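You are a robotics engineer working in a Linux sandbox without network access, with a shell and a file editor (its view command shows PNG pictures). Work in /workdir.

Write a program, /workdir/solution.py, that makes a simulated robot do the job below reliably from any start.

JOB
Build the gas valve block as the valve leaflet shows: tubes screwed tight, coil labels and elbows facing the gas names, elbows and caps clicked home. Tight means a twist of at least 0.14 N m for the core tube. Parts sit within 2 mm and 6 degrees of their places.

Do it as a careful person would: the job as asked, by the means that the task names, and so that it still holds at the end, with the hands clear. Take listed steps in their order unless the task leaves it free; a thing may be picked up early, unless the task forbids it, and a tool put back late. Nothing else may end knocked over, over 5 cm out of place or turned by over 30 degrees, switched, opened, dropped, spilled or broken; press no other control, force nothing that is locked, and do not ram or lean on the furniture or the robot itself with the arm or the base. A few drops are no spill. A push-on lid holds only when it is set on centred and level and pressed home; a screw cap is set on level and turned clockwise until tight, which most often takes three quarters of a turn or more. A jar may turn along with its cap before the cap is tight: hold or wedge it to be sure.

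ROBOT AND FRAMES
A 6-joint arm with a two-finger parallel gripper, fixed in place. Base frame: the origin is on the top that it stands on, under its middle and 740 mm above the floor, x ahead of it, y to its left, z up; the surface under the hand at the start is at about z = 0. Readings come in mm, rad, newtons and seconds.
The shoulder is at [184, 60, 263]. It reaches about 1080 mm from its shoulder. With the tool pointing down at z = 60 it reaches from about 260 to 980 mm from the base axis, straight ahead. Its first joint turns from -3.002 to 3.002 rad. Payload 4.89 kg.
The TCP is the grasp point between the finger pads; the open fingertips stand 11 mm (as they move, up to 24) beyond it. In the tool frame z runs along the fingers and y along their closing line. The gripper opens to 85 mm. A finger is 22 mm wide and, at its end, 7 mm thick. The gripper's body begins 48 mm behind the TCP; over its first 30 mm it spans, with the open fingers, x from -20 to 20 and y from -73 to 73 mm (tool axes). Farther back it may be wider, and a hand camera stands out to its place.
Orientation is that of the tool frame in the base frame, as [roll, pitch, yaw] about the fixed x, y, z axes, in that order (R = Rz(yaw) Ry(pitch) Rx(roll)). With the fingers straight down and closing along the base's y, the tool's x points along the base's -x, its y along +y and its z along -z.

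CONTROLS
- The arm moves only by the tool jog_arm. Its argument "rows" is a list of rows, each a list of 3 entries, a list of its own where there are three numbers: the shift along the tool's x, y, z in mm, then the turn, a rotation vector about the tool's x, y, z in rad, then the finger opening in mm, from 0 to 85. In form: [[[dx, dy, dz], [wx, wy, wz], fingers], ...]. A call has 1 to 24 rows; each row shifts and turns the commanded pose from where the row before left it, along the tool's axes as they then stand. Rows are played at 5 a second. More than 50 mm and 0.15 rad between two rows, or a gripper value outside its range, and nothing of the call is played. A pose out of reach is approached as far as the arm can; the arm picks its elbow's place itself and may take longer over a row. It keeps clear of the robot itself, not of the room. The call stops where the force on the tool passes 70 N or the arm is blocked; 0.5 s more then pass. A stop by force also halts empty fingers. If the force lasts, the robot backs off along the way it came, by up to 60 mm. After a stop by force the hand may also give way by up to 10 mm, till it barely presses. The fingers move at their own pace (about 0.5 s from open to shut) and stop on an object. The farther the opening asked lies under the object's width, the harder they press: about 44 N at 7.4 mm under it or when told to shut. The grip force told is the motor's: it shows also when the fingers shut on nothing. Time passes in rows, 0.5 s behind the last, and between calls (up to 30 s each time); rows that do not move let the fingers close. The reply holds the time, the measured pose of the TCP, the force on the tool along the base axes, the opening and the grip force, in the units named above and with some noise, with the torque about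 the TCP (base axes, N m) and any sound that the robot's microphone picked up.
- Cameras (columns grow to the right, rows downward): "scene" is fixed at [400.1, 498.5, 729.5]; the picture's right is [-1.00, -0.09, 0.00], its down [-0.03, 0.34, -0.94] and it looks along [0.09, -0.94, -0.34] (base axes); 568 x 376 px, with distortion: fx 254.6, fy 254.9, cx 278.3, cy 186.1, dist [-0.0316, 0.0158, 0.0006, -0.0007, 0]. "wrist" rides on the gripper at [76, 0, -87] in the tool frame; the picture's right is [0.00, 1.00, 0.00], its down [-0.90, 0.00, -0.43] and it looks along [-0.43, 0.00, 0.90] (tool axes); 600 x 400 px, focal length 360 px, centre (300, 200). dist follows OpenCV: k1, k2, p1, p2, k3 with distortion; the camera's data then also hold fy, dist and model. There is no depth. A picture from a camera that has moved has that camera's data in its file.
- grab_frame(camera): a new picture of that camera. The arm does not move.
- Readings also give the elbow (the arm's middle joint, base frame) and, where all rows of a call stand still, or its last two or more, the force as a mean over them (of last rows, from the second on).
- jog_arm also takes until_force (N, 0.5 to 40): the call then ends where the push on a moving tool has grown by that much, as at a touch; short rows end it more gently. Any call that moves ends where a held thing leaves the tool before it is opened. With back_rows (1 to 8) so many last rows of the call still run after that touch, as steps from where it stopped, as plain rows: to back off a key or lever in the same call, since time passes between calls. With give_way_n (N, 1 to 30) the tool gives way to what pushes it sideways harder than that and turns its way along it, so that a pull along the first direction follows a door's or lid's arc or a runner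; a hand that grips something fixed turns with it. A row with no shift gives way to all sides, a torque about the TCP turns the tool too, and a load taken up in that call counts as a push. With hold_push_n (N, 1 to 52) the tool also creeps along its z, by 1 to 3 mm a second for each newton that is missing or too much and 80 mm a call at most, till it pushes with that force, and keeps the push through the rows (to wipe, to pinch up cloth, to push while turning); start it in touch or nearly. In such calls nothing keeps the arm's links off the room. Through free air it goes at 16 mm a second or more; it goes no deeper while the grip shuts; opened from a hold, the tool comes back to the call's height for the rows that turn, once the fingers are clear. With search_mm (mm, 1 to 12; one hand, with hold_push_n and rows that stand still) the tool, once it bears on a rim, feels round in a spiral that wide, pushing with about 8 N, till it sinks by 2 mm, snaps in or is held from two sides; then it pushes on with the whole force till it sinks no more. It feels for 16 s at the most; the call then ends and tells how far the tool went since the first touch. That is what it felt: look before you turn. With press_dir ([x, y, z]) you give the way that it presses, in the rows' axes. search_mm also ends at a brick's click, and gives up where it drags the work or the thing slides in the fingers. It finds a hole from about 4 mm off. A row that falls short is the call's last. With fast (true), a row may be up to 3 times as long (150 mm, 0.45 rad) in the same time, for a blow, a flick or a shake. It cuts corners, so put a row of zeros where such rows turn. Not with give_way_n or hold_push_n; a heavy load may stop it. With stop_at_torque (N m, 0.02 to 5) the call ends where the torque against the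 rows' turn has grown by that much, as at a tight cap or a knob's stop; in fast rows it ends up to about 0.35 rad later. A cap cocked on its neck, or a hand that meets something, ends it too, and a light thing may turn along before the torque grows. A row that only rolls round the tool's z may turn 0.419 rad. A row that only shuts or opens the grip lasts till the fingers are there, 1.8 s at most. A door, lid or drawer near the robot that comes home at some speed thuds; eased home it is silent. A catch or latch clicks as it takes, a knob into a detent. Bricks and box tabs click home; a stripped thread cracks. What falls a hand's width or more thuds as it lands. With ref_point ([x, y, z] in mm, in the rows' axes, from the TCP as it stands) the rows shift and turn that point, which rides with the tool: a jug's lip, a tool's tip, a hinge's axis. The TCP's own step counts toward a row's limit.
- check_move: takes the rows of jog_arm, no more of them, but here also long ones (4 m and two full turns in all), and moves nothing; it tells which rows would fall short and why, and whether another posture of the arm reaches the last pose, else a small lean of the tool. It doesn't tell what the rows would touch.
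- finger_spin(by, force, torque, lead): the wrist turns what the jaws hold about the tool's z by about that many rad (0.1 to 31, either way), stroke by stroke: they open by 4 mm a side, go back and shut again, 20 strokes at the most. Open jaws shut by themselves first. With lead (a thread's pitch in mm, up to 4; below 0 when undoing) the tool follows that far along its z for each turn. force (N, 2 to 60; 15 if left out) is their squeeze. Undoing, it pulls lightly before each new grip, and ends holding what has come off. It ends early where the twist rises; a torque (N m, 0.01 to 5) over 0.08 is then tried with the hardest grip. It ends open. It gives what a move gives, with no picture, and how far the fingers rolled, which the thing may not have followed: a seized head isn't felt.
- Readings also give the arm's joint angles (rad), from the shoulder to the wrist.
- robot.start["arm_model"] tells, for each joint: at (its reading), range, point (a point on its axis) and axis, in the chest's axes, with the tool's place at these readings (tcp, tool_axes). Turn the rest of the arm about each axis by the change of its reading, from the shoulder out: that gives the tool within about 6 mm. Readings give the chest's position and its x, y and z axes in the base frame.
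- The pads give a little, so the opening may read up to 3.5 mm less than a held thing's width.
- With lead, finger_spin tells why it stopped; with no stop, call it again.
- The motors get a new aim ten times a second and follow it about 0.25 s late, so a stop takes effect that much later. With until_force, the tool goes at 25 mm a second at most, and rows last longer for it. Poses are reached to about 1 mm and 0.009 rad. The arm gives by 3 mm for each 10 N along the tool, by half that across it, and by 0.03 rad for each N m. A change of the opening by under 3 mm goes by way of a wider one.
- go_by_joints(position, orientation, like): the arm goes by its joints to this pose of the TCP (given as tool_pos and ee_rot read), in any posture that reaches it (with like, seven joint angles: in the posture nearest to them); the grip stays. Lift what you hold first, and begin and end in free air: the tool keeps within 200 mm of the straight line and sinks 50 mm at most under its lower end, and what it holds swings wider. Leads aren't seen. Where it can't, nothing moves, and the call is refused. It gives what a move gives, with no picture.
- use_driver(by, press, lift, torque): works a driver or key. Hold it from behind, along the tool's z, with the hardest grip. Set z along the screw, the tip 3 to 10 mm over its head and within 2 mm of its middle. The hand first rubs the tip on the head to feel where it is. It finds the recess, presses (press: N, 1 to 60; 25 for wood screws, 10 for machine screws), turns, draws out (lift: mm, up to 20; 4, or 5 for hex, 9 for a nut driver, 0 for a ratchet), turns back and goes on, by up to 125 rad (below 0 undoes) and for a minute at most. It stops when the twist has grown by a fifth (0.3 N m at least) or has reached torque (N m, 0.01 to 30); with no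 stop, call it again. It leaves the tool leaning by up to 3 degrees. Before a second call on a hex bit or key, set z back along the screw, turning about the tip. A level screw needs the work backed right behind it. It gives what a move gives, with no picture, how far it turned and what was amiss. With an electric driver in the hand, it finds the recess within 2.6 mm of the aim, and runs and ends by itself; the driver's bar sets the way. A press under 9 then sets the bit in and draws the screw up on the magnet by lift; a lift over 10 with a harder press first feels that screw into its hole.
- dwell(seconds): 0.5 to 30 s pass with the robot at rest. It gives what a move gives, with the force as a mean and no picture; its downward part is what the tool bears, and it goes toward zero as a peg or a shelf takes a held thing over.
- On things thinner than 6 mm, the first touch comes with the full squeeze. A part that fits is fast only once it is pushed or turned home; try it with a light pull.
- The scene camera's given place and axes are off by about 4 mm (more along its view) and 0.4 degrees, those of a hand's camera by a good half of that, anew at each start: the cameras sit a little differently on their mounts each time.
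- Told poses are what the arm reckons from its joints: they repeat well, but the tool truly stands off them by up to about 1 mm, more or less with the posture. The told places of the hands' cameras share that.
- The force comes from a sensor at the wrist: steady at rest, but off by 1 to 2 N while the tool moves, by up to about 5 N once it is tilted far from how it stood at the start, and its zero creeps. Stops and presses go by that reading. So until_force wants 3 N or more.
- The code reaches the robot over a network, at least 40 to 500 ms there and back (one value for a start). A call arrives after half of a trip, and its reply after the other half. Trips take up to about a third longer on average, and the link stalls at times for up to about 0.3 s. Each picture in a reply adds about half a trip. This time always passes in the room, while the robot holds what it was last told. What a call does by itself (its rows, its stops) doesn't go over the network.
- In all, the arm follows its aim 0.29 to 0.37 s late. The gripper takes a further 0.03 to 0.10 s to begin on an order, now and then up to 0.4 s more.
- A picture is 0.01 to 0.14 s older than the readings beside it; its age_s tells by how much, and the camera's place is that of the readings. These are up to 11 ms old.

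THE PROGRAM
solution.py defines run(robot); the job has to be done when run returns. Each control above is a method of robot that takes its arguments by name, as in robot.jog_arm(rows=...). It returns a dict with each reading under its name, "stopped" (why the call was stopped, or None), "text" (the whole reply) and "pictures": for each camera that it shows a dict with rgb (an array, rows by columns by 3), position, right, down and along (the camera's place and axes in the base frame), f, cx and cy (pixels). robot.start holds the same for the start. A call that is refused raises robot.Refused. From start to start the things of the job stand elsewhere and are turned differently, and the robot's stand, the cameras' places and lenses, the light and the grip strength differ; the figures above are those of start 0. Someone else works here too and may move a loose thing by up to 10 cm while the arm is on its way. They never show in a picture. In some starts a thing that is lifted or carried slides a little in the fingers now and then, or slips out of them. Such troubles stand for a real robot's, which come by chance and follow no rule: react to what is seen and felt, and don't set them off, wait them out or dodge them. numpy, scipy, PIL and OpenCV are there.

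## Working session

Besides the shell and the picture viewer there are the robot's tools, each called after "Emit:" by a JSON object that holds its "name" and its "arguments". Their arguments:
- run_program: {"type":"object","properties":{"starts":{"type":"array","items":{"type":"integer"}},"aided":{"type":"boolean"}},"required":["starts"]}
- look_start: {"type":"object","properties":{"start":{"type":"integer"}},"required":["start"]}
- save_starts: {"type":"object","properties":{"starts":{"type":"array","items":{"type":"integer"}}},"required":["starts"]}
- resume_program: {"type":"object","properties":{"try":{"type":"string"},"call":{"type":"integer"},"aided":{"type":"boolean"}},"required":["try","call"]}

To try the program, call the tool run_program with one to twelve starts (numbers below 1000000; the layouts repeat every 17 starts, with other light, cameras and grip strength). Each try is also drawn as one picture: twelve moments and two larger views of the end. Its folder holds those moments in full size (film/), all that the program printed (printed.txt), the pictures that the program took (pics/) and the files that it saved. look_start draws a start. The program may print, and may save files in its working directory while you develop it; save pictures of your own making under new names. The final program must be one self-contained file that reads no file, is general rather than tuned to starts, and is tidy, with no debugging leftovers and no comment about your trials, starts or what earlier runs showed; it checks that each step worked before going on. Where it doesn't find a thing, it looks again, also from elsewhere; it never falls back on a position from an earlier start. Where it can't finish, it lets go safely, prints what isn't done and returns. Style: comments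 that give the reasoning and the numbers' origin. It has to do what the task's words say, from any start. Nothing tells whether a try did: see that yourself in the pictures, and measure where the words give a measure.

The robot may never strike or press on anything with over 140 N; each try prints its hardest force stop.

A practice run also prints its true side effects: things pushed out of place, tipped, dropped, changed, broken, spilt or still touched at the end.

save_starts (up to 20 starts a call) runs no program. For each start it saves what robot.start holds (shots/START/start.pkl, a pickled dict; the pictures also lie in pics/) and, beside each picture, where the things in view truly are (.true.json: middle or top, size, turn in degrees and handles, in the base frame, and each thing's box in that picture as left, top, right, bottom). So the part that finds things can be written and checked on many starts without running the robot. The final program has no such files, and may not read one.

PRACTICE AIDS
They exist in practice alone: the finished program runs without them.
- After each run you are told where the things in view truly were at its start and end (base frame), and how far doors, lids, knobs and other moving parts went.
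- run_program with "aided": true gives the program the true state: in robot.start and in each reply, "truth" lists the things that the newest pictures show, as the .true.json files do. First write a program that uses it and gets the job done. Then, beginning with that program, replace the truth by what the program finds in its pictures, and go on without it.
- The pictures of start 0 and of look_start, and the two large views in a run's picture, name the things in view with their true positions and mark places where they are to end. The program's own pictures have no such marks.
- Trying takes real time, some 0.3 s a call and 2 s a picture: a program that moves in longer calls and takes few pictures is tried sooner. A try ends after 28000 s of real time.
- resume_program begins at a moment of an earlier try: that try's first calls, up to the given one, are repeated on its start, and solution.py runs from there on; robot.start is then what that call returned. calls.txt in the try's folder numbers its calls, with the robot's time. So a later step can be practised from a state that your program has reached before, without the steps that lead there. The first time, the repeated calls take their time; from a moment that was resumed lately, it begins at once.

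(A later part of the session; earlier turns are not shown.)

Emit:
{"name": "run_program", "arguments": {"starts": [164,170,171,172,173,174,175,176], "aided": true}}

```text
start 164: the program ran to its end; ended at 1305 s after 669 calls; force stops 0; side effects: valve rack a was pushed out of place; picture: runs/023_start164/film.png
truly, at the start (base frame, mm): valve plunger middle [134.0, 906.0, 20.0], turned -42.0 degrees; valve coil middle [59.0, 477.0, 17.0], turned 166.0 degrees; valve plunger middle [23.0, 813.0, 20.0], turned 64.0 degrees; valve coil middle [109.0, 630.0, 17.0], turned 109.0 degrees; valve plunger middle [123.0, 977.0, 20.0], turned 65.0 degrees; valve coil middle [119.0, 306.0, 17.0], turned -110.0 degrees; core tube middle [142.0, 846.0, 30.0], turned 50.0 degrees; coil cap middle [122.0, 511.0, 6.0], turned 92.0 degrees; green hose elbow middle [57.0, 738.0, 8.0], turned -32.0 degrees; core tube middle [117.0, 565.0, 30.0], turned -159.0 degrees; coil cap middle [365.0, 602.0, 6.0], turned -165.0 degrees; red hose elbow middle [449.0, 897.0, 8.0], turned -59.0 degrees; core tube middle [347.0, 776.0, 30.0], turned -47.0 degrees; coil cap middle [274.0, 237.0, 6.0], turned -90.0 degrees; blue hose elbow middle [408.0, 941.0, 9.0], turned -7.0 degrees; coil rack middle [293.0, 406.0, 8.0], turned -93.0 degrees
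truly, at the end (base frame, mm): valve plunger middle [258.0, 716.0, 47.0], turned -53.0 degrees; valve coil middle [59.0, 477.0, 17.0], turned 166.0 degrees; valve plunger middle [204.0, 709.0, 63.0], turned 49.0 degrees; valve coil middle [109.0, 630.0, 17.0], turned 109.0 degrees; valve plunger middle [258.0, 650.0, 47.0], turned 52.0 degrees; coil cap middle [122.0, 511.0, 6.0], turned 92.0 degrees; green hose elbow middle [57.0, 738.0, 8.0], turned -32.0 degrees; core tube middle [117.0, 565.0, 30.0], turned -159.0 degrees; coil cap middle [365.0, 602.0, 6.0], turned -165.0 degrees; red hose elbow middle [449.0, 897.0, 8.0], turned -59.0 degrees; core tube middle [347.0, 776.0, 30.0], turned -47.0 degrees; blue hose elbow middle [408.0, 941.0, 9.0], turned -7.0 degrees; gas manifold middle [240.0, 650.0, 22.0], turned -90.0 degrees; valve leaflet middle [499.0, 641.0, 133.0], turned -91.0 degrees; plunger rack middle [203.0, 876.0, 10.0], turned -98.0 degrees; coil rack middle [293.0, 406.0, 8.0], turned -93.0 degrees
INJECT plunger [-59.4 -34.3  66.2]
plunger, red station: the part slipped out
plunger, blue station: the fingers met something
plunger, blue station: the fingers met something
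plunger, blue station: the fingers met something
plunger, blue station: the fingers met something
plunger, blue station: the fingers met something
plunger, blue station: the fingers met something
plunger, blue station: the fingers met something
plunger, blue station: the fingers met something
plunger, blue station: the fingers met something
plunger, blue station: the fingers met something
plunger, blue station: the fingers met something
plunger, blue station: the fingers met something
plunger, blue station: the fingers met something
plunger, blue station: the fingers met something
plunger, blue station: the fingers met something
plunger, blue station: the fingers met something
plunger, blue station: the fingers met something
plunger, blue station: the fingers met something
Stopped: the plunger of the blue station could not be fitted.
Not done: plunger (blue), core tube (green), core tube (red), core tube (blue), green elbow (green), red elbow (red), blue elbow (blue), coil (green), coil (red), coil (blue), cap (green), cap (red), cap (blue)
calls 669 cpu 200 MB 347

start 170: the program ran to its end; ended at 1375 s after 557 calls; force stops 0; side effects: none; picture: runs/023_start170/film.png
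truly, at the start (base frame, mm): valve coil middle [207.0, -434.0, 17.0], turned -89.0 degrees; valve plunger middle [899.0, -345.0, 20.0], turned -48.0 degrees; valve coil middle [289.0, -306.0, 22.0], turned 153.0 degrees; valve plunger middle [763.0, -166.0, 20.0], turned -92.0 degrees; valve coil middle [236.0, -128.0, 17.0], turned 112.0 degrees; core tube middle [837.0, -384.0, 30.0], turned -62.0 degrees; coil cap middle [606.0, -161.0, 6.0], turned 40.0 degrees; green hose elbow middle [673.0, -436.0, 8.0], turned -26.0 degrees; core tube middle [715.0, -135.0, 12.0], turned -167.0 degrees; coil cap middle [396.0, -197.0, 6.0], turned 71.0 degrees; red hose elbow middle [861.0, -173.0, 9.0], turned 96.0 degrees; core tube middle [760.0, -443.0, 30.0], turned 77.0 degrees; coil cap middle [328.0, -251.0, 11.0], turned -81.0 degrees; blue hose elbow middle [673.0, -70.0, 8.0], turned 157.0 degrees
truly, at the end (base frame, mm): valve coil middle [499.0, -313.0, 72.0], turned 180.0 degrees; valve coil middle [566.0, -313.0, 72.0], turned -180.0 degrees; valve coil middle [433.0, -313.0, 72.0], turned -179.0 degrees; core tube middle [500.0, -308.0, 67.0], turned -72.0 degrees; coil cap middle [566.0, -308.0, 96.0], turned 21.0 degrees; green hose elbow middle [566.0, -257.0, 46.0], turned -180.0 degrees; core tube middle [434.0, -308.0, 67.0], turned 61.0 degrees; coil cap middle [500.0, -308.0, 96.0], turned 69.0 degrees; red hose elbow middle [500.0, -257.0, 46.0], turned -180.0 degrees; core tube middle [566.0, -308.0, 67.0], turned 82.0 degrees; coil cap middle [434.0, -308.0, 96.0], turned -73.0 degrees; blue hose elbow middle [434.0, -257.0, 46.0], turned 180.0 degrees; gas manifold middle [500.0, -290.0, 22.0], turned 180.0 degrees; coil rack middle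 [246.0, -284.0, 8.0], turned -178.0 degrees; plunger rack middle [735.0, -290.0, 10.0], turned -180.0 degrees; valve leaflet middle [488.0, -550.0, 133.0], turned 179.0 degrees
INJECT core tube [-66.7  18.1  82.1]
core tube, green station: the part slipped out
INJECT red elbow [  0.  -22.4 130. ]
red elbow, red station: the part slipped out
INJECT coil [-67.1  19.4 112.7]
coil, green station: the part slipped out
The valve block is built.
calls 557 cpu 114 MB 377

start 171: the program ran to its end; ended at 1048 s after 475 calls; force stops 0; side effects: none; picture: runs/023_start171/film.png
truly, at the start (base frame, mm): valve plunger middle [448.0, 857.0, 20.0], turned -64.0 degrees; valve coil middle [118.0, 427.0, 17.0], turned 63.0 degrees; valve plunger middle [385.0, 819.0, 20.0], turned -49.0 degrees; valve coil middle [410.0, 329.0, 17.0], turned 102.0 degrees; valve plunger middle [183.0, 583.0, 20.0], turned -96.0 degrees; valve coil middle [181.0, 501.0, 17.0], turned -141.0 degrees; core tube middle [383.0, 604.0, 30.0], turned 3.0 degrees; coil cap middle [341.0, 136.0, 6.0], turned 179.0 degrees; green hose elbow middle [426.0, 944.0, 8.0], turned -16.0 degrees; core tube middle [153.0, 648.0, 30.0], turned -132.0 degrees; coil cap middle [406.0, 269.0, 6.0], turned 130.0 degrees; red hose elbow middle [448.0, 734.0, 8.0], turned 67.0 degrees; core tube middle [412.0, 699.0, 30.0], turned 23.0 degrees; coil cap middle [151.0, 242.0, 6.0], turned -62.0 degrees; blue hose elbow middle [262.0, 892.0, 9.0], turned -47.0 degrees; coil rack middle [290.0, 315.0, 8.0], turned -90.0 degrees
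truly, at the end (base frame, mm): valve coil middle [88.0, 571.0, 17.0], turned 180.0 degrees; valve coil middle [410.0, 329.0, 17.0], turned 102.0 degrees; valve coil middle [313.0, 616.0, 72.0], turned -90.0 degrees; core tube middle [308.0, 616.0, 67.0], turned 18.0 degrees; coil cap middle [341.0, 136.0, 6.0], turned 179.0 degrees; core tube middle [307.0, 484.0, 67.0], turned -152.0 degrees; coil cap middle [406.0, 269.0, 6.0], turned 130.0 degrees; red hose elbow middle [257.0, 550.0, 46.0], turned -90.0 degrees; core tube middle [307.0, 550.0, 67.0], turned 26.0 degrees; coil cap middle [151.0, 242.0, 6.0], turned -62.0 degrees; blue hose elbow middle [257.0, 484.0, 46.0], turned -91.0 degrees; plunger rack middle [253.0, 779.0, 10.0], turned -93.0 degrees; gas manifold middle [289.0, 550.0, 22.0], turned -90.0 degrees; coil rack middle [290.0, 315.0, 8.0], turned -90.0 degrees
INJECT red elbow [ -17.  -261.3   30.7]
red elbow, red station: the part slipped out
INJECT coil [ 45.  -66.9 116. ]
coil, red station: the part slipped out
coil, red station: the part does not stand where it was put
g(kind) + 2]:
                ~~~~^^^^^^^^^^^^^
  File "solution.py", line 2156, in g
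    t = time.process_time(); r = f(self, kind, looks)
                                 ~^^^^^^^^^^^^^^^^^^^
  File "solution.py", line 1002, in fallen
    shown = (point for point in self.likely_places(kind, looks) if len(self.showing(point, looks)) > 1)
                                ~~~~~~~~~~~~~~~~~~^^^^^^^^^^^^^
  File "solution.py", line 995, in likely_places
    likely = (shown / seen).reshape(grid.shape[:3])
             ^^^^^^^^^^^^^^^^^^^^^^
AttributeError: 'float' object has no attribute 'reshape'

calls 475 cpu 75 MB 382

start 172: the program ran to its end; ended at 1558 s after 740 calls; force stops 0; side effects: none; picture: runs/023_start172/film.png
truly, at the start (base frame, mm): valve plunger middle [914.0, -178.0, 20.0], turned 9.0 degrees; valve coil middle [340.0, -312.0, 21.0], turned 14.0 degrees; valve plunger middle [631.0, -102.0, 20.0], turned 174.0 degrees; valve coil middle [332.0, -455.0, 17.0], turned -135.0 degrees; valve plunger middle [553.0, -328.0, 20.0], turned -158.0 degrees; valve coil middle [431.0, -83.0, 17.0], turned 2.0 degrees; core tube middle [808.0, -130.0, 30.0], turned -81.0 degrees; coil cap middle [316.0, -242.0, 11.0], turned 63.0 degrees; green hose elbow middle [844.0, -349.0, 8.0], turned 165.0 degrees; core tube middle [853.0, -92.0, 30.0], turned -100.0 degrees; coil cap middle [174.0, -141.0, 6.0], turned -167.0 degrees; red hose elbow middle [600.0, -121.0, 8.0], turned 58.0 degrees; core tube middle [760.0, -113.0, 30.0], turned 162.0 degrees; coil cap middle [370.0, -104.0, 6.0], turned -21.0 degrees; blue hose elbow middle [912.0, -250.0, 9.0], turned 79.0 degrees; coil rack middle [319.0, -228.0, 8.0], turned 178.0 degrees
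truly, at the end (base frame, mm): valve coil middle [484.0, -263.0, 72.0], turned -180.0 degrees; valve coil middle [550.0, -263.0, 72.0], turned 180.0 degrees; valve coil middle [616.0, -263.0, 72.0], turned 180.0 degrees; core tube middle [616.0, -258.0, 67.0], turned -87.0 degrees; coil cap middle [550.0, -258.0, 96.0], turned 79.0 degrees; green hose elbow middle [616.0, -207.0, 46.0], turned -180.0 degrees; core tube middle [550.0, -258.0, 67.0], turned -102.0 degrees; coil cap middle [484.0, -257.0, 96.0], turned -141.0 degrees; red hose elbow middle [550.0, -207.0, 46.0], turned 180.0 degrees; core tube middle [484.0, -257.0, 67.0], turned 92.0 degrees; coil cap middle [616.0, -258.0, 96.0], turned -23.0 degrees; blue hose elbow middle [484.0, -207.0, 46.0], turned 180.0 degrees; gas manifold middle [550.0, -240.0, 22.0], turned 180.0 degrees; coil rack middle [319.0, -228.0, 8.0], turned 178.0 degrees; plunger rack middle [785.0, -240.0, 10.0], turned -180.0 degrees; valve leaflet middle [653.0, -506.0, 133.0], turned -178.0 degrees
INJECT core tube [-210.1 -125.1  103.6]
core tube, green station: the part slipped out
INJECT core tube [ 0.3 19.1 79.7]
core tube, red station: the part slipped out
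INJECT blue elbow [ 65.9 -23.4  79.8]
blue elbow, blue station: the part slipped out
INJECT coil [  9.3  25.  111.8]
coil, red station: the part slipped out
INJECT cap [  0.1  18.  112.7]
cap, red station: the part slipped out
cap, blue station: the part is not between the fingers
The valve block is built.
calls 740 cpu 113 MB 381

start 173: the program ran to its end; ended at 1280 s after 677 calls; force stops 0; side effects: none; picture: runs/023_start173/film.png
truly, at the start (base frame, mm): valve plunger middle [901.0, -154.0, 20.0], turned -67.0 degrees; valve coil middle [234.0, -301.0, 22.0], turned 85.0 degrees; valve plunger middle [944.0, -165.0, 20.0], turned 56.0 degrees; valve coil middle [582.0, -42.0, 17.0], turned -61.0 degrees; valve plunger middle [638.0, -354.0, 20.0], turned 80.0 degrees; valve coil middle [509.0, -121.0, 17.0], turned 169.0 degrees; core tube middle [901.0, -262.0, 30.0], turned -113.0 degrees; coil cap middle [208.0, -439.0, 6.0], turned -140.0 degrees; green hose elbow middle [588.0, -348.0, 8.0], turned 99.0 degrees; core tube middle [521.0, -348.0, 30.0], turned -158.0 degrees; coil cap middle [281.0, -174.0, 11.0], turned -84.0 degrees; red hose elbow middle [739.0, -389.0, 8.0], turned 94.0 degrees; core tube middle [888.0, -93.0, 30.0], turned -156.0 degrees; coil cap middle [434.0, -338.0, 6.0], turned 99.0 degrees; blue hose elbow middle [714.0, -95.0, 9.0], turned -123.0 degrees
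truly, at the end (base frame, mm): valve coil middle [484.0, -263.0, 72.0], turned -180.0 degrees; valve coil middle [549.0, -263.0, 72.0], turned 179.0 degrees; valve coil middle [615.0, -263.0, 72.0], turned 180.0 degrees; core tube middle [616.0, -258.0, 67.0], turned -132.0 degrees; coil cap middle [550.0, -258.0, 96.0], turned -92.0 degrees; green hose elbow middle [616.0, -208.0, 46.0], turned 180.0 degrees; core tube middle [484.0, -257.0, 67.0], turned -173.0 degrees; coil cap middle [484.0, -257.0, 96.0], turned -70.0 degrees; red hose elbow middle [550.0, -207.0, 46.0], turned 179.0 degrees; core tube middle [550.0, -258.0, 67.0], turned -175.0 degrees; coil cap middle [616.0, -258.0, 96.0], turned 113.0 degrees; blue hose elbow middle [484.0, -207.0, 46.0], turned -180.0 degrees; gas manifold middle [550.0, -240.0, 22.0], turned 180.0 degrees; coil rack middle [315.0, -240.0, 8.0], turned -180.0 degrees; plunger rack middle [785.0, -240.0, 10.0], turned -180.0 degrees; valve leaflet middle [474.0, -502.0, 133.0], turned -180.0 degrees
INJECT core tube [ -4.6  83.7 103.6]
core tube, green station: the part slipped out
INJECT red elbow [-103.9  -53.3  104.4]
red elbow, red station: the part slipped out
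INJECT red elbow [ -43.3 -119.3   96.5]
red elbow, red station: the part slipped out
INJECT red elbow [ 124.6 -260.6   33.5]
red elbow, red station: the part slipped out
The valve block is built.
calls 677 cpu 81 MB 333

start 174: the program ran to its end; ended at 1734 s after 875 calls; force stops 0; side effects: none; picture: runs/023_start174/film.png
truly, at the start (base frame, mm): valve plunger middle [415.0, 588.0, 20.0], turned -66.0 degrees; valve coil middle [228.0, 353.0, 22.0], turned 22.0 degrees; valve plunger middle [150.0, 866.0, 20.0], turned -147.0 degrees; valve coil middle [173.0, 596.0, 17.0], turned -36.0 degrees; valve plunger middle [405.0, 534.0, 20.0], turned -110.0 degrees; valve coil middle [451.0, 276.0, 17.0], turned -159.0 degrees; core tube middle [255.0, 899.0, 30.0], turned -93.0 degrees; coil cap middle [336.0, 164.0, 6.0], turned -12.0 degrees; green hose elbow middle [391.0, 681.0, 8.0], turned 148.0 degrees; core tube middle [158.0, 716.0, 30.0], turned -97.0 degrees; coil cap middle [238.0, 189.0, 6.0], turned 112.0 degrees; red hose elbow middle [160.0, 936.0, 8.0], turned 70.0 degrees; core tube middle [414.0, 886.0, 30.0], turned -123.0 degrees; coil cap middle [394.0, 465.0, 6.0], turned 49.0 degrees; blue hose elbow middle [162.0, 770.0, 9.0], turned 40.0 degrees; gas manifold middle [290.0, 550.0, 22.0], turned -90.0 degrees
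truly, at the end (base frame, mm): valve coil middle [313.0, 550.0, 72.0], turned -90.0 degrees; valve coil middle [313.0, 616.0, 72.0], turned -91.0 degrees; valve coil middle [313.0, 483.0, 72.0], turned -90.0 degrees; core tube middle [307.0, 484.0, 67.0], turned 51.0 degrees; coil cap middle [308.0, 616.0, 96.0], turned 35.0 degrees; green hose elbow middle [257.0, 616.0, 46.0], turned -91.0 degrees; core tube middle [308.0, 616.0, 67.0], turned -96.0 degrees; coil cap middle [307.0, 484.0, 96.0], turned 146.0 degrees; red hose elbow middle [257.0, 550.0, 46.0], turned -90.0 degrees; core tube middle [307.0, 550.0, 67.0], turned -126.0 degrees; coil cap middle [307.0, 550.0, 96.0], turned 63.0 degrees; blue hose elbow middle [257.0, 484.0, 46.0], turned -90.0 degrees; gas manifold middle [289.0, 550.0, 22.0], turned -90.0 degrees; coil rack middle [290.0, 315.0, 8.0], turned -90.0 degrees; plunger rack middle [290.0, 785.0, 10.0], turned -90.0 degrees; valve leaflet middle [560.0, 619.0, 133.0], turned -89.0 degrees
core tube, green station: the part slipped out
core tube, blue station: the part slipped out
INJECT core tube [-94.3  51.3 175.6]
core tube, blue station: the part slipped out
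core tube, blue station: the part slipped out
INJECT core tube [ -57.2 -124.3  138.4]
core tube, blue station: the part slipped out
INJECT core tube [  13.  -264.    42.1]
core tube, blue station: the part slipped out
INJECT green elbow [  -8.5 -223.9   62.1]
green elbow, green station: the part slipped out
coil, blue station: the part slipped out
The valve block is built.
calls 875 cpu 105 MB 333

start 175: the program ran to its end; ended at 1081 s after 485 calls; force stops 0; side effects: none; picture: runs/023_start175/film.png
truly, at the start (base frame, mm): valve plunger middle [1018.0, 393.0, 20.0], turned -47.0 degrees; valve coil middle [621.0, 374.0, 17.0], turned 70.0 degrees; valve plunger middle [521.0, 249.0, 20.0], turned -176.0 degrees; valve coil middle [350.0, -95.0, 17.0], turned -130.0 degrees; valve plunger middle [546.0, 440.0, 20.0], turned 93.0 degrees; valve coil middle [492.0, 58.0, 22.0], turned 125.0 degrees; core tube middle [916.0, 277.0, 30.0], turned 132.0 degrees; coil cap middle [290.0, 97.0, 6.0], turned 4.0 degrees; green hose elbow middle [782.0, 235.0, 8.0], turned 151.0 degrees; core tube middle [838.0, 389.0, 43.0], turned -126.0 degrees; coil cap middle [578.0, -83.0, 6.0], turned -81.0 degrees; red hose elbow middle [640.0, 78.0, 8.0], turned -5.0 degrees; core tube middle [776.0, 542.0, 30.0], turned -142.0 degrees; coil cap middle [430.0, 230.0, 6.0], turned 54.0 degrees; blue hose elbow middle [711.0, 503.0, 9.0], turned -119.0 degrees; red guide post middle [352.0, -194.0, 43.0], turned -135.0 degrees
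truly, at the end (base frame, mm): valve coil middle [692.0, 249.0, 72.0], turned -135.0 degrees; valve coil middle [599.0, 156.0, 72.0], turned -135.0 degrees; valve coil middle [646.0, 202.0, 72.0], turned -135.0 degrees; core tube middle [595.0, 160.0, 67.0], turned 73.0 degrees; coil cap middle [595.0, 160.0, 96.0], turned 15.0 degrees; green hose elbow middle [653.0, 288.0, 46.0], turned -135.0 degrees; core tube middle [688.0, 253.0, 67.0], turned -132.0 degrees; coil cap middle [641.0, 206.0, 96.0], turned -45.0 degrees; red hose elbow middle [606.0, 242.0, 46.0], turned -135.0 degrees; core tube middle [641.0, 206.0, 67.0], turned -162.0 degrees; coil cap middle [688.0, 253.0, 96.0], turned 45.0 degrees; blue hose elbow middle [559.0, 196.0, 46.0], turned -136.0 degrees; gas manifold middle [629.0, 219.0, 22.0], turned -135.0 degrees; coil rack middle [452.0, 55.0, 8.0], turned -134.0 degrees; valve leaflet middle [810.0, 33.0, 133.0], turned -136.0 degrees; plunger rack middle [838.0, 389.0, 10.0], turned -126.0 degrees
INJECT blue elbow [-259.  -139.8  125.6]
blue elbow, blue station: the part slipped out
The valve block is built.
calls 485 cpu 74 MB 333

start 176: the program ran to its end; ended at 1523 s after 809 calls; force stops 0; side effects: none; picture: runs/023_start176/film.png
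truly, at the start (base frame, mm): valve plunger middle [170.0, -290.0, 20.0], turned -146.0 degrees; valve coil middle [171.0, -501.0, 17.0], turned -114.0 degrees; valve plunger middle [154.0, -160.0, 20.0], turned -68.0 degrees; valve coil middle [142.0, -756.0, 17.0], turned -66.0 degrees; valve plunger middle [157.0, -203.0, 20.0], turned 124.0 degrees; valve coil middle [385.0, -804.0, 17.0], turned -25.0 degrees; core tube middle [392.0, -37.0, 30.0], turned 167.0 degrees; coil cap middle [303.0, -752.0, 6.0], turned -167.0 degrees; green hose elbow middle [142.0, -346.0, 8.0], turned -100.0 degrees; core tube middle [389.0, -342.0, 30.0], turned -3.0 degrees; coil cap middle [455.0, -664.0, 6.0], turned -86.0 degrees; red hose elbow middle [165.0, -245.0, 8.0], turned -79.0 degrees; core tube middle [446.0, -143.0, 30.0], turned -71.0 degrees; coil cap middle [171.0, -659.0, 6.0], turned 65.0 degrees; blue hose elbow middle [366.0, -65.0, 16.0], turned -77.0 degrees; valve leaflet middle [541.0, -419.0, 133.0], turned -90.0 degrees
truly, at the end (base frame, mm): valve coil middle [313.0, -333.0, 72.0], turned -90.0 degrees; valve coil middle [314.0, -399.0, 72.0], turned -90.0 degrees; valve coil middle [314.0, -465.0, 72.0], turned -89.0 degrees; core tube middle [308.0, -399.0, 67.0], turned 105.0 degrees; coil cap middle [308.0, -465.0, 96.0], turned -133.0 degrees; green hose elbow middle [257.0, -333.0, 46.0], turned -89.0 degrees; core tube middle [308.0, -465.0, 67.0], turned 3.0 degrees; coil cap middle [308.0, -399.0, 96.0], turned -91.0 degrees; red hose elbow middle [258.0, -399.0, 46.0], turned -89.0 degrees; core tube middle [308.0, -333.0, 67.0], turned -100.0 degrees; coil cap middle [308.0, -333.0, 96.0], turned 78.0 degrees; blue hose elbow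 middle [258.0, -465.0, 46.0], turned -90.0 degrees; gas manifold middle [290.0, -399.0, 22.0], turned -90.0 degrees; coil rack middle [290.0, -635.0, 8.0], turned -90.0 degrees; plunger rack middle [304.0, -173.0, 10.0], turned -90.0 degrees; valve leaflet middle [541.0, -419.0, 133.0], turned -90.0 degrees
core tube, green station: the part slipped out
INJECT green elbow [-66.6 -22.7  81.6]
green elbow, green station: the part slipped out
INJECT green elbow [ 125.7 -159.6   59.2]
green elbow, green station: the part slipped out
INJECT cap [131.5  30.8 109.3]
cap, red station: the part slipped out
INJECT cap [132.6  97.8 286.8]
cap, blue station: the part slipped out
The valve block is built.
calls 809 cpu 118 MB 333
```

```bash
cd /workdir && grep -n "INJECT" runs/023_start164/log.txt; awk 'NR>=95 && NR<=330' runs/023_start164/log.txt | grep -v -E "rate |matched|grab wrist|sight_block" | cut -c1-190 | head -150
```

```text
115:        INJECT plunger [-59.4 -34.3  66.2] 6/9
      > sight_seated <plunger [-66.  20.  27.] t0> [1]
        = True 
  > fill plunger red
    > carry <plunger [-163.5 -215.1   -0.1] t0> <move c3.2 w12 o28 lean 0/0> <target [-0. 20. 27.]> True
      > pick <plunger [-163.5 -215.1   -0.1] t0> <move c3.2 w12 o28 lean 0/0>
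        > approach <plunger [-163.5 -215.1   -0.1] t0> <move c3.2 w12 o28 lean 0/0>
          #90 t147 jog 6  -> [-164.6 -215.3  105.2] F[-1.  -0.8 -0.6] w20.5  
          #91 t148 jog 3  -> [-163.3 -214.7  104.4] F[-0.4 -0.1 -0.5] w27.5  
          recheck <plunger [-163.4 -215.3   -0.1] t0> moved 0.2 e0.76 c0.31 [err [-1.3  0.9  0. ] tilt 0/0] 
          #93 t151 jog 3  -> [-164.2 -215.5  104.9] F[-0.5 -0.3 -0.5] w27.5  
          = [-163.4 -215.3   44.4] 
        #94 t154 jog 4 {'until_force': 6.0} -> [-163.6 -215.8   44.6] F[-0.4 -0.1 -0.2] w27.5  
        #95 t156 jog 2  -> [-163.5 -215.9   44.9] F[-0.5 -0.1  0.5] w12.1  
        = [-163.4 -215.3   44.4] 
      #96 t158 jog 7  -> [-163.4 -215.7   99.5] F[-0.2 -0.1 -1.3] w12.1  
      > insert [ 630.5 -237.9   26.9] 16
        #97 t162 jog 6  -> [-59.9 -34.8 111.2] F[-0.4 -0.7 -0.9] w12.1  
        INJECT plunger [-59.4 -34.3  66.2] 6/9
        #98 t164 jog 2  -> [-59.7 -34.5 111.1] F[-0.9 -0.8 -0.2] w20.5  
        #99 t166 jog 2  -> [-59.3 -34.  111.8] F[-0.3  0.1 -0.2] w0.0  
        ! MISHAP the part slipped out
      ! MISHAP the part slipped out
    > recover
      > come_free
      #101 t169 jog 6  -> [-58.7 -85.9 238.2] F[-0.4 -0.5 -0.6] w0.0  
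      #102 t170 jog 3  -> [-58.6 -85.9 236.9] F[-0.8  0.  -0.1] w84.7  
      #105 t175 jog 11  -> [ -7.4 -43.5 236.8] F[ 0.1  0.3 -0.6] w84.7  
      #106 t177 jog 3  -> [ -8.3 -42.9 236.9] F[-0.2 -0.5  0. ] w84.7  
      #109 t183 jog 21  -> [-109.5  -42.8  237.4] F[-0.5 -0.2  0. ] w84.7  
      #110 t185 jog 3  -> [-108.8  -43.8  237.4] F[-0.7  0.2 -0.3] w84.7  
      > follow_block
        #113 t189 jog 11  -> [ -0.2 -15.4 263.4] F[-0.5  0.1 -0.1] w84.7  
        #114 t191 jog 3  -> [ -0.3 -14.3 263.2] F[-0.8  0.   0. ] w84.7  
        #117 t194 jog 6  -> [ 10.9 -10.6 264. ] F[-0.4 -0.2  0. ] w84.7  
        #118 t196 jog 3  -> [ 11.  -10.4 262.8] F[-0.4 -0.3  0.2] w84.7  
      > look_at_seats margin=0.1
        > front_view
          #121 t202 jog 10  -> [-25.  -53.2 177.8] F[ 0.1 -1.  -0.6] w84.7  
          #122 t203 jog 3  -> [-25.  -53.1 179. ] F[ 0.  -0.8 -0.5] w84.7  
          #125 t207 jog 7  -> [ 24.9 -53.7 178.7] F[-0.6 -0.3 -0.4] w84.7  
          #126 t209 jog 3  -> [ 25.  -52.9 178.5] F[-0.2 -0.5 -0.6] w84.7  
          = [2] 
        > sight_seated <plunger [-0. 20. 27.] t0> [2] 0.1
          = False 
        > sight_seated <plunger [66. 20. 27.] t0> [2] 0.1
          = False 
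      > hunt [3] surveyed=False
        lying plunger 3 cpu 0:
        fallen plunger 3 cpu 11: <plunger [-173.6  -44.2   19.4] t154> e0.91 c0.75 [err [ -4.5 120.9 -61.5] tilt 154/0] <plunger [-285.8  -39.7  -19. ] t7> e0.89 c0.57 [err [ 72.8 -42.4 -19.
        > confirm <plunger [-173.6  -44.2   19.4] t154>
          #129 t224 jog 6  -> [-178.8  -64.4  111. ] F[-0.3 -1.2 -0.7] w84.7  
          #130 t225 jog 3  -> [-178.8  -64.1  111.4] F[-0.2 -1.2 -0.1] w84.7  
          #133 t231 jog 16  -> [-155.2  -23.3  111.7] F[-0.2 -0.3 -0.3] w84.7  
          #134 t232 jog 3  -> [-155.1  -23.1  111.8] F[-0.5  0.1  0.1] w84.7  
          #137 t238 jog 16  -> [-194.3  -27.6  113.1] F[ 0.6 -0.8 -0.3] w84.7  
          #138 t240 jog 3  -> [-194.   -28.4  113.5] F[-0.1 -0.2 -0.7] w84.7  
          = [3] 
        CONFIRMED <plunger [-173.7  -43.8   19.4] t154> e0.80 c0.75 [err [ -5.8 122.8 -61.5] tilt 154/0]
    > carry <plunger [-328.2 -115.2   -0.1] t0> <move c4.7 w12 o28 lean 15/15> <target [-0. 20. 27.]> True
      > pick <plunger [-328.2 -115.2   -0.1] t0> <move c4.7 w12 o28 lean 15/15>
        > approach <plunger [-328.2 -115.2   -0.1] t0> <move c4.7 w12 o28 lean 15/15>
          #141 t246 jog 20  -> [-308.  -116.4  105.1] F[-0.2  0.1  0.4] w27.9  
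          #142 t248 jog 3  -> [-308.9 -116.2  104.1] F[-0.3  0.2  0.1] w27.9  
          recheck <plunger [-327.3 -114.8   -0.1] t0> moved 1.0 e0.74 c0.25 [err [-1.4  1.3  0. ] tilt 0/0] 
          #144 t250 jog 3  -> [-307.8 -115.4  104.8] F[ 0.1 -0.5 -0.4] w27.9  
          = [-323.1 -115.    46.6] 
        #145 t254 jog 3 {'until_force': 6.0} -> [-322.6 -114.5   47.1] F[ 0.  -0.3 -0.3] w27.9  
        #146 t256 jog 2  -> [-322.7 -114.6   47.3] F[ 0.3 -0.9  0.9] w12.1  
        = [-323.1 -115.    46.6] 
      #147 t258 jog 7  -> [-323.6 -114.5  101.2] F[-0.1 -0.4 -0.5] w12.1  
      > insert [ 630.9 -237.3   26.9] 16
        #149 t262 jog 12  -> [  4.1  20.4 106.4] F[-0.2 -0.3 -0.4] w12.1  
        #150 t264 jog 3  -> [  4.4  19.2 104.7] F[ 0.4 -0.5 -0.4] w12.1  
        > sight_held look <plunger [ 650.9 -229.7   46.9] t165> False
          = <plunger [-0.8 20.8 57.5] t0> [err [-0.4  2.  -0.4] tilt 0/0]
        #152 t266 jog 3 {'until_force': 6.0} -> [ 4.4 18.3 94.9] F[-0.1 -0.7 -0.9] w12.1  
        #153 t268 jog 3  -> [ 5.6 18.2 94.7] F[ 0.1 -0.7 -0.8] w12.1  
        #154 t271 jog 9 {'until_force': 6.0} -> [ 5.  18.5 74.7] F[-0.1  1.8  0.7] w12.1  
      > let_go
        #155 t272 jog 2  -> [ 5.9 18.1 73.5] F[ 0.2 -0.1 -0.1] w20.5  
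        #156 t276 jog 3 {'until_force': 15} -> [ 20.2  14.1 131.5] F[-0.4 -0.3 -0.9] w20.5  
        = <plunger [-0.4 20.2 27.6] t0> [err [ -0.2   1.7 -30.3] tilt 0/0]
      > sight_seated <plunger [ 0. 20. 27.] t0> [1]
        = True 
  > fill plunger blue
    > carry <core tube [-195.9  -96.7   -0.1] t0> <move c2.2 w17 o33 lean 0/0> <target [  60. -260.    0.]> False
      > pick <core tube [-195.9  -96.7   -0.1] t0> <move c2.2 w17 o33 lean 0/0>
        > approach <core tube [-195.9  -96.7   -0.1] t0> <move c2.2 w17 o33 lean 0/0>
          #159 t283 jog 14  -> [-195.3  -96.6  104.9] F[-0.3 -0.6 -0.5] w20.5  
          #160 t285 jog 3  -> [-196.2  -95.8  105.6] F[-0.6  0.  -0.2] w33.7  
          recheck <core tube [-195.9  -96.5   -0.1] t0> moved 0.3 e0.85 c0.60 [err [-1.   1.2 -0. ] tilt 0/0] 
          #162 t287 jog 3  -> [-195.4  -97.1  105.8] F[ 0.1 -0.6  0.1] w33.7  
          = [-195.9  -96.5   45.8] 
        #163 t290 jog 3 {'until_force': 6.0} -> [-195.6  -97.2   46.4] F[-0.6 -0.6  0.5] w33.7  
        #164 t292 jog 2  -> [-195.6  -97.2   46.5] F[-0.7 -0.1  0.6] w16.7  
        = [-195.9  -96.5   45.8] 
      #165 t294 jog 6  -> [-195.5  -97.1  100.9] F[-0.3  0.2 -1.4] w16.7  
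      > set_down [2]
        #167 t298 jog 8  -> [  61.2 -260.6   71.6] F[-0.5  0.2 -1.3] w16.7  
        #168 t299 jog 3  -> [  60.1 -260.1   71.2] F[-0.2 -0.1 -1.9] w16.7  
        #169 t302 jog 7 {'until_force': 6.0} -> [  59.7 -260.7   46.4] F[-0.2 -0.5 -0.8] w16.7  
      > let_go
        #170 t304 jog 2  -> [  59.7 -260.7   46.4] F[-0.3 -0.4 -0.1] w25.3  
        #171 t307 jog 3 {'until_force': 15} -> [  59.6 -260.7  106.4] F[-0.2 -0.6 -0.4] w25.3  
        = <core tube [  59.5 -260.    -0.2] t0> [err [-139.3   26.6   -0.1] tilt 0/0]
      recheck <core tube [  58.9 -260.    -0.1] t0> moved 0.6 e0.84 c0.74 [err [-0.4  1.2  0. ] tilt 0/0] 
    > drag <plunger [-173.5  -44.8   19.4] t154> <move c5.2 w0 o0 lean 0/0>
      > approach <plunger [-173.5  -44.8   19.4] t154> <move c5.2 w0 o0 lean 0/0>
        #174 t331 jog 16  -> [-181.1  -46.   105.1] F[-0.9 -0.3  0. ] w0.0  
        #175 t332 jog 3  -> [-181.   -46.4  106.4] F[-0.9 -0.6 -0.4] w0.0  
        #177 t335 jog 3  -> [-180.1  -46.6  106.4] F[-0.5 -0.5 -0.4] w0.0  
        = [-180.6  -46.3   46.1] 
      #178 t338 jog 3 {'until_force': 6.0} -> [-180.2  -46.5   51.5] F[-0.8 -0.1 -0.5] w0.0  
      #179 t340 jog 7 {'until_force': 6.0} -> [-180.1  -46.7   43.3] F[-0.9 -1.2  2.4] w0.0  
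      #180 t346 jog 24 {'hold_push_n': 6.0} -> [-181.4  -91.8   43.3] F[3.8 0.3 6.2] w0.0  
      #181 t349 jog 7 {'hold_push_n': 6.0} -> [-181.4 -105.8   43.1] F[ 3.4 -0.2  4.2] w0.0  
      #182 t352 jog 4 {'until_force': 15} -> [-180.6 -107.9  100. ] F[-0.9 -0.9 -0.8] w0.0  
      recheck <plunger [-190.   -97.1  -16.5] t26> moved 40.2 e0.61 c0.46 [err [-66.9 124.  -61.5] tilt 26/0] 
    > carry <plunger [-173.5 -103.5   19.4] t154> <move c6.6 w12 o28 lean 14/15> <target [ 300. -260.   40.]> False
      > pick <plunger [-173.5 -103.5   19.4] t154> <move c6.6 w12 o28 lean 14/15>
        > approach <plunger [-173.5 -103.5   19.4] t154> <move c6.6 w12 o28 lean 14/15>
          #185 t358 jog 3  -> [-163.1 -118.6   88.2] F[-0.2 -1.  -0.7] w0.0  
          #186 t359 jog 3  -> [-164.2 -116.4   90.9] F[-0.1 -0.5 -1.1] w27.9  
          recheck <plunger [-190.5  -96.6  -16.5] t26> moved 40.3 e0.56 c0.54 [err [-66.5 124.6 -61.5] tilt 26/0] 
          #188 t362 jog 3  -> [-164.3 -116.3   91. ] F[-0.2 -1.3 -0.7] w27.9  
          = [-173.8 -105.8   32.9] 
        #189 t365 jog 4 {'until_force': 6.0} -> [-171.2 -108.    47.6] F[0.  0.2 0.6] w27.9 stopped in row 4: FORCE 
        ! MISHAP the fingers met something
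      ! MISHAP the fingers met something
    > recover
      > come_free
        #190 t368 jog 3 {'until_force': 15} -> [-161.5 -118.5  105.4] F[-0.5 -0.7 -1. ] w27.9  
      #192 t372 jog 12  -> [-171.3 -160.   194. ] F[-0.3 -0.1 -1.1] w27.9  
      #193 t374 jog 3  -> [-170.9 -158.8  194.1] F[-0.3  0.2 -0.7] w85.1  
      #196 t378 jog 11  -> [-120.5 -115.6  193.4] F[-0.4  0.1 -0.6] w85.1  
      #197 t380 jog 3  -> [-120.1 -117.8  194.7] F[ 0.1 -0.7 -0.3] w85.1  
      #200 t386 jog 21  -> [-221.5 -118.1  194.5] F[-0.3 -0.7 -1.2] w85.1  
      #201 t388 jog 3  -> [-222.3 -116.7  194.6] F[-0.8 -0.8 -0.8] w85.1  
      > follow_block
        #204 t392 jog 11  -> [ -0.3 -14.8 262.7] F[-0.7  0.4 -0.5] w85.1  
        #205 t394 jog 3  -> [  0.3 -14.8 263.3] F[-0.8  0.3  0.1] w85.1  
        #208 t398 jog 6  -> [ 11.   -9.8 263.2] F[-0.6 -0.1 -0.3] w85.1  
        #209 t399 jog 3  -> [ 10.4 -10.9 263.3] F[-0.7 -0.2  0.1] w85.1  
      > look_at_seats margin=0.1
      > hunt [3] surveyed=False
    > carry <plunger [-175.2 -102.5   19.4] t154> <move c7.0 w12 o28 lean 9/30> <target [ 300. -260.   40.]> False
      > pick <plunger [-175.2 -102.5   19.4] t154> <move c7.0 w12 o28 lean 9/30>
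        > approach <plunger [-175.2 -102.5   19.4] t154> <move c7.0 w12 o28 lean 9/30>
          #212 t406 jog 7  -> [-185.8 -112.    92.4] F[-0.5 -0.5 -0.8] w27.9  
          #213 t407 jog 3  -> [-185.8 -111.3   91.7] F[-0.4 -0.6 -0.8] w27.9  
```

View /workdir/runs/023_start164/film.png

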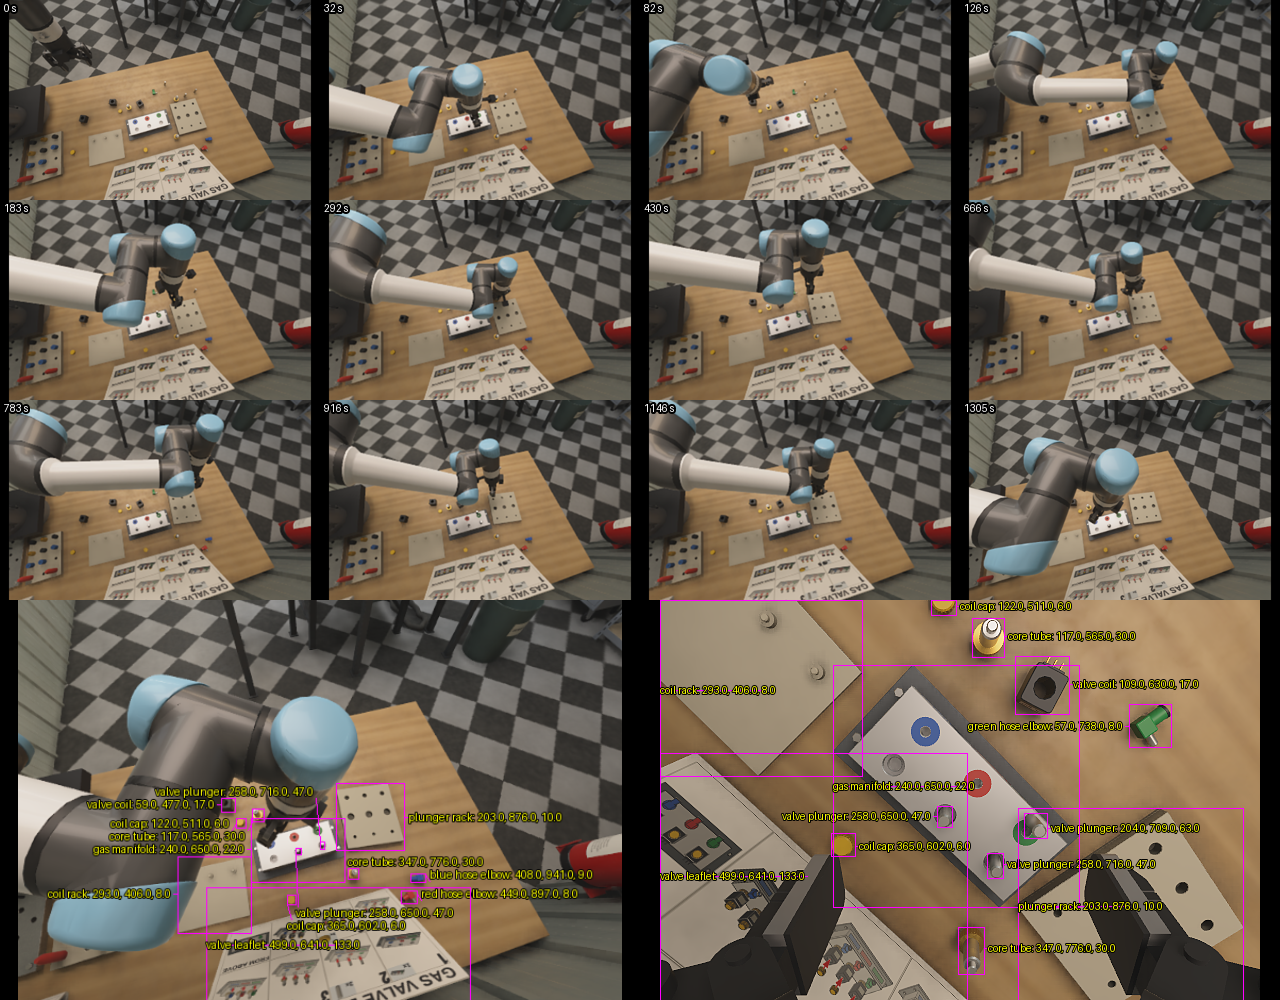

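```bash
cd /workdir && tail -130 runs/023_start171/log.txt | grep -v -E "rate |matched|grab wrist|sight_block|File |\^\^|~~" | cut -c1-200 | head -90
```

```text
          #437 t975 jog 11  -> [ -23.1 -179.2  122.4] F[0.4 0.7 0. ] w85.3  
          #438 t977 jog 3  -> [ -24.2 -178.3  122.6] F[0.1 0.7 0.3] w85.3  
          = [3] 
        CONFIRMED <coil [  20.3 -172.1   -0.1] t0> e0.76 c0.82 [err [0.2 0.3 0. ] tilt 0/180 yaw 180]
    > carry <coil [  20.3 -172.1   -0.1] t0> <move c3.2 w32 o48 lean 0/0> <target [-0. 20. 55.]> True
      > pick <coil [  20.3 -172.1   -0.1] t0> <move c3.2 w32 o48 lean 0/0>
        > approach <coil [  20.3 -172.1   -0.1] t0> <move c3.2 w32 o48 lean 0/0>
          #441 t981 jog 7  -> [  19.3 -173.5  100.3] F[ 0.1  0.3 -0.3] w48.4  
          #442 t982 jog 3  -> [  19.5 -174.4  100.4] F[0.1 0.7 0.1] w48.4  
          recheck <coil [  20.6 -171.9   -0.1] t0> moved 0.4 e0.81 c0.61 [err [ 0.5 -0.   0. ] tilt 0/180 yaw 180] 
          #444 t984 jog 3  -> [  20.2 -173.3  100.5] F[ 0.3  0.2 -0.3] w48.4  
          = [  19.8 -173.7   40.5] 
        #445 t988 jog 3 {'until_force': 6.0} -> [  19.9 -173.1   41.1] F[0.1 1.  0.5] w48.4  
        #446 t990 jog 2  -> [  19.9 -173.1   41.2] F[0.  0.8 0.1] w32.0  
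        = [  19.8 -173.7   40.5] 
      #447 t992 jog 6  -> [  20.1 -173.2   95.7] F[ 0.   0.7 -1. ] w32.0  
      > insert [ 530.4 -287.1   54.9] 42
        #449 t998 jog 24  -> [ -0.8  21.9 182. ] F[-0.1  0.5 -1.2] w32.0  
        #450 t999 jog 1  -> [  0.2  21.1 154.1] F[ 0.   0.8 -0.9] w32.0  
        #451 t1001 jog 3  -> [  0.2  21.8 153.5] F[ 0.2  0.6 -1.5] w32.0  
        > sight_held look <coil [ 550.4 -285.8   41.3] t180> False
          = <coil [  0.1  22.6 112.2] t0> [err [0.4 0.1 0.3] tilt 0/180 yaw 180]
        #453 t1002 jog 3 {'until_force': 6.0} -> [ -0.4  19.6 143.1] F[ 0.1  0.2 -1.2] w32.0  
        #454 t1004 jog 3  -> [  0.6  19.5 143.5] F[-0.2  0.4 -1.3] w32.0  
        #455 t1008 jog 19 {'until_force': 6.0} -> [ 0.3 19.5 96.4] F[-0.1  0.7  0. ] w32.0  
      > let_go
        #456 t1010 jog 2  -> [ 0.3 19.5 96.4] F[0.2 0.9 0.4] w40.3  
        #457 t1013 jog 3 {'until_force': 15} -> [  0.5  19.2 155.8] F[ 0.1  0.7 -0.6] w40.3  
        = <coil [-0.2 20.2 55.1] t0> [err [ -1.7  -0.1 -56.8] tilt 0/180 yaw 180]
      > sight_seated <coil [-0. 20. 55.] t0> [1]
        = True 
    > carry <coil [-0.  20.  88.2] t180> <move c11.2 w32 o48 lean 60/67> <target [  15.1 -199.9   14.4]> False
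      > pick <coil [-0.  20.  88.2] t180> <move c11.2 w32 o48 lean 60/67>
        > approach <coil [-0.  20.  88.2] t180> <move c11.2 w32 o48 lean 60/67>
          #460 t1018 jog 13  -> [  0.2 -52.3 113.9] F[0.2 1.9 0.7] w40.3  
          #461 t1020 jog 3  -> [ -0.4 -52.1 113.3] F[0.  1.9 0.7] w48.4  
          #463 t1022 jog 3  -> [  0.4 -52.3 113.6] F[0.2 2.  0.6] w48.4  
          = [-0.  -0.4 83.8] 
        #464 t1025 jog 3 {'until_force': 6.0} -> [-0.1 -0.9 83.8] F[0.  1.7 0.8] w48.1  
        #465 t1027 jog 2  -> [ 0.  -0.8 83.9] F[-0.2  1.2  1. ] w32.0  
        = [-0.  -0.4 83.8] 
      #466 t1029 jog 6  -> [  0.3  -0.7 139.3] F[-0.3  1.9 -1. ] w32.0  
      > set_down [2]
        #468 t1035 jog 24  -> [ -31.6 -185.3  314.2] F[-0.2 -0.6 -0.4] w32.0  
        #469 t1037 jog 8  -> [ -24.9 -199.5   58.8] F[-0.8 -0.6 -0.7] w32.0  
        #470 t1039 jog 3  -> [ -25.  -199.3   58.6] F[-0.9 -0.5 -0.4] w32.0  
        #471 t1041 jog 7 {'until_force': 6.0} -> [ -24.8 -199.3   37. ] F[-0.8 -1.   1.6] w32.0 stopped in row 7: FORCE 
      > let_go
        #472 t1042 jog 2  -> [ -24.8 -199.3   37. ] F[-0.9 -0.9  0.6] w40.3  
        #473 t1046 jog 4 {'until_force': 15} -> [ -79.5 -199.6   60.3] F[-0.8 -0.7  0.7] w40.3  
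        = <coil [ -15.6 -199.2   17.9] t53> [err [-225.1   -0.9  -48.1] tilt 53/180 yaw 90]
      recheck <coil [ -17.2 -198.4   14.3] t53> moved 1.8 e0.02 c0.52 [err [  0.7 -20.4   3.3] tilt 53/0 yaw 0] GONE
      ! MISHAP the part does not stand where it was put
    > recover
      > come_free
        #475 t1048 jog 4 {'until_force': 15} -> [ -93.7 -199.4   66.9] F[-0.7 -1.1  0.1] w40.3  
      > follow_block
          ! MISHAP the block is not where it was
      > look_at_seats margin=0.1
        > front_view
          = [] 
      > hunt [] surveyed=False
        lying coil 0 cpu 0:
Traceback (most recent call last):
<run_path>.Mishap: the part does not stand where it was put

During handling of the above exception, another exception occurred:

Traceback (most recent call last):
AttributeError: 'float' object has no attribute 'reshape'
```

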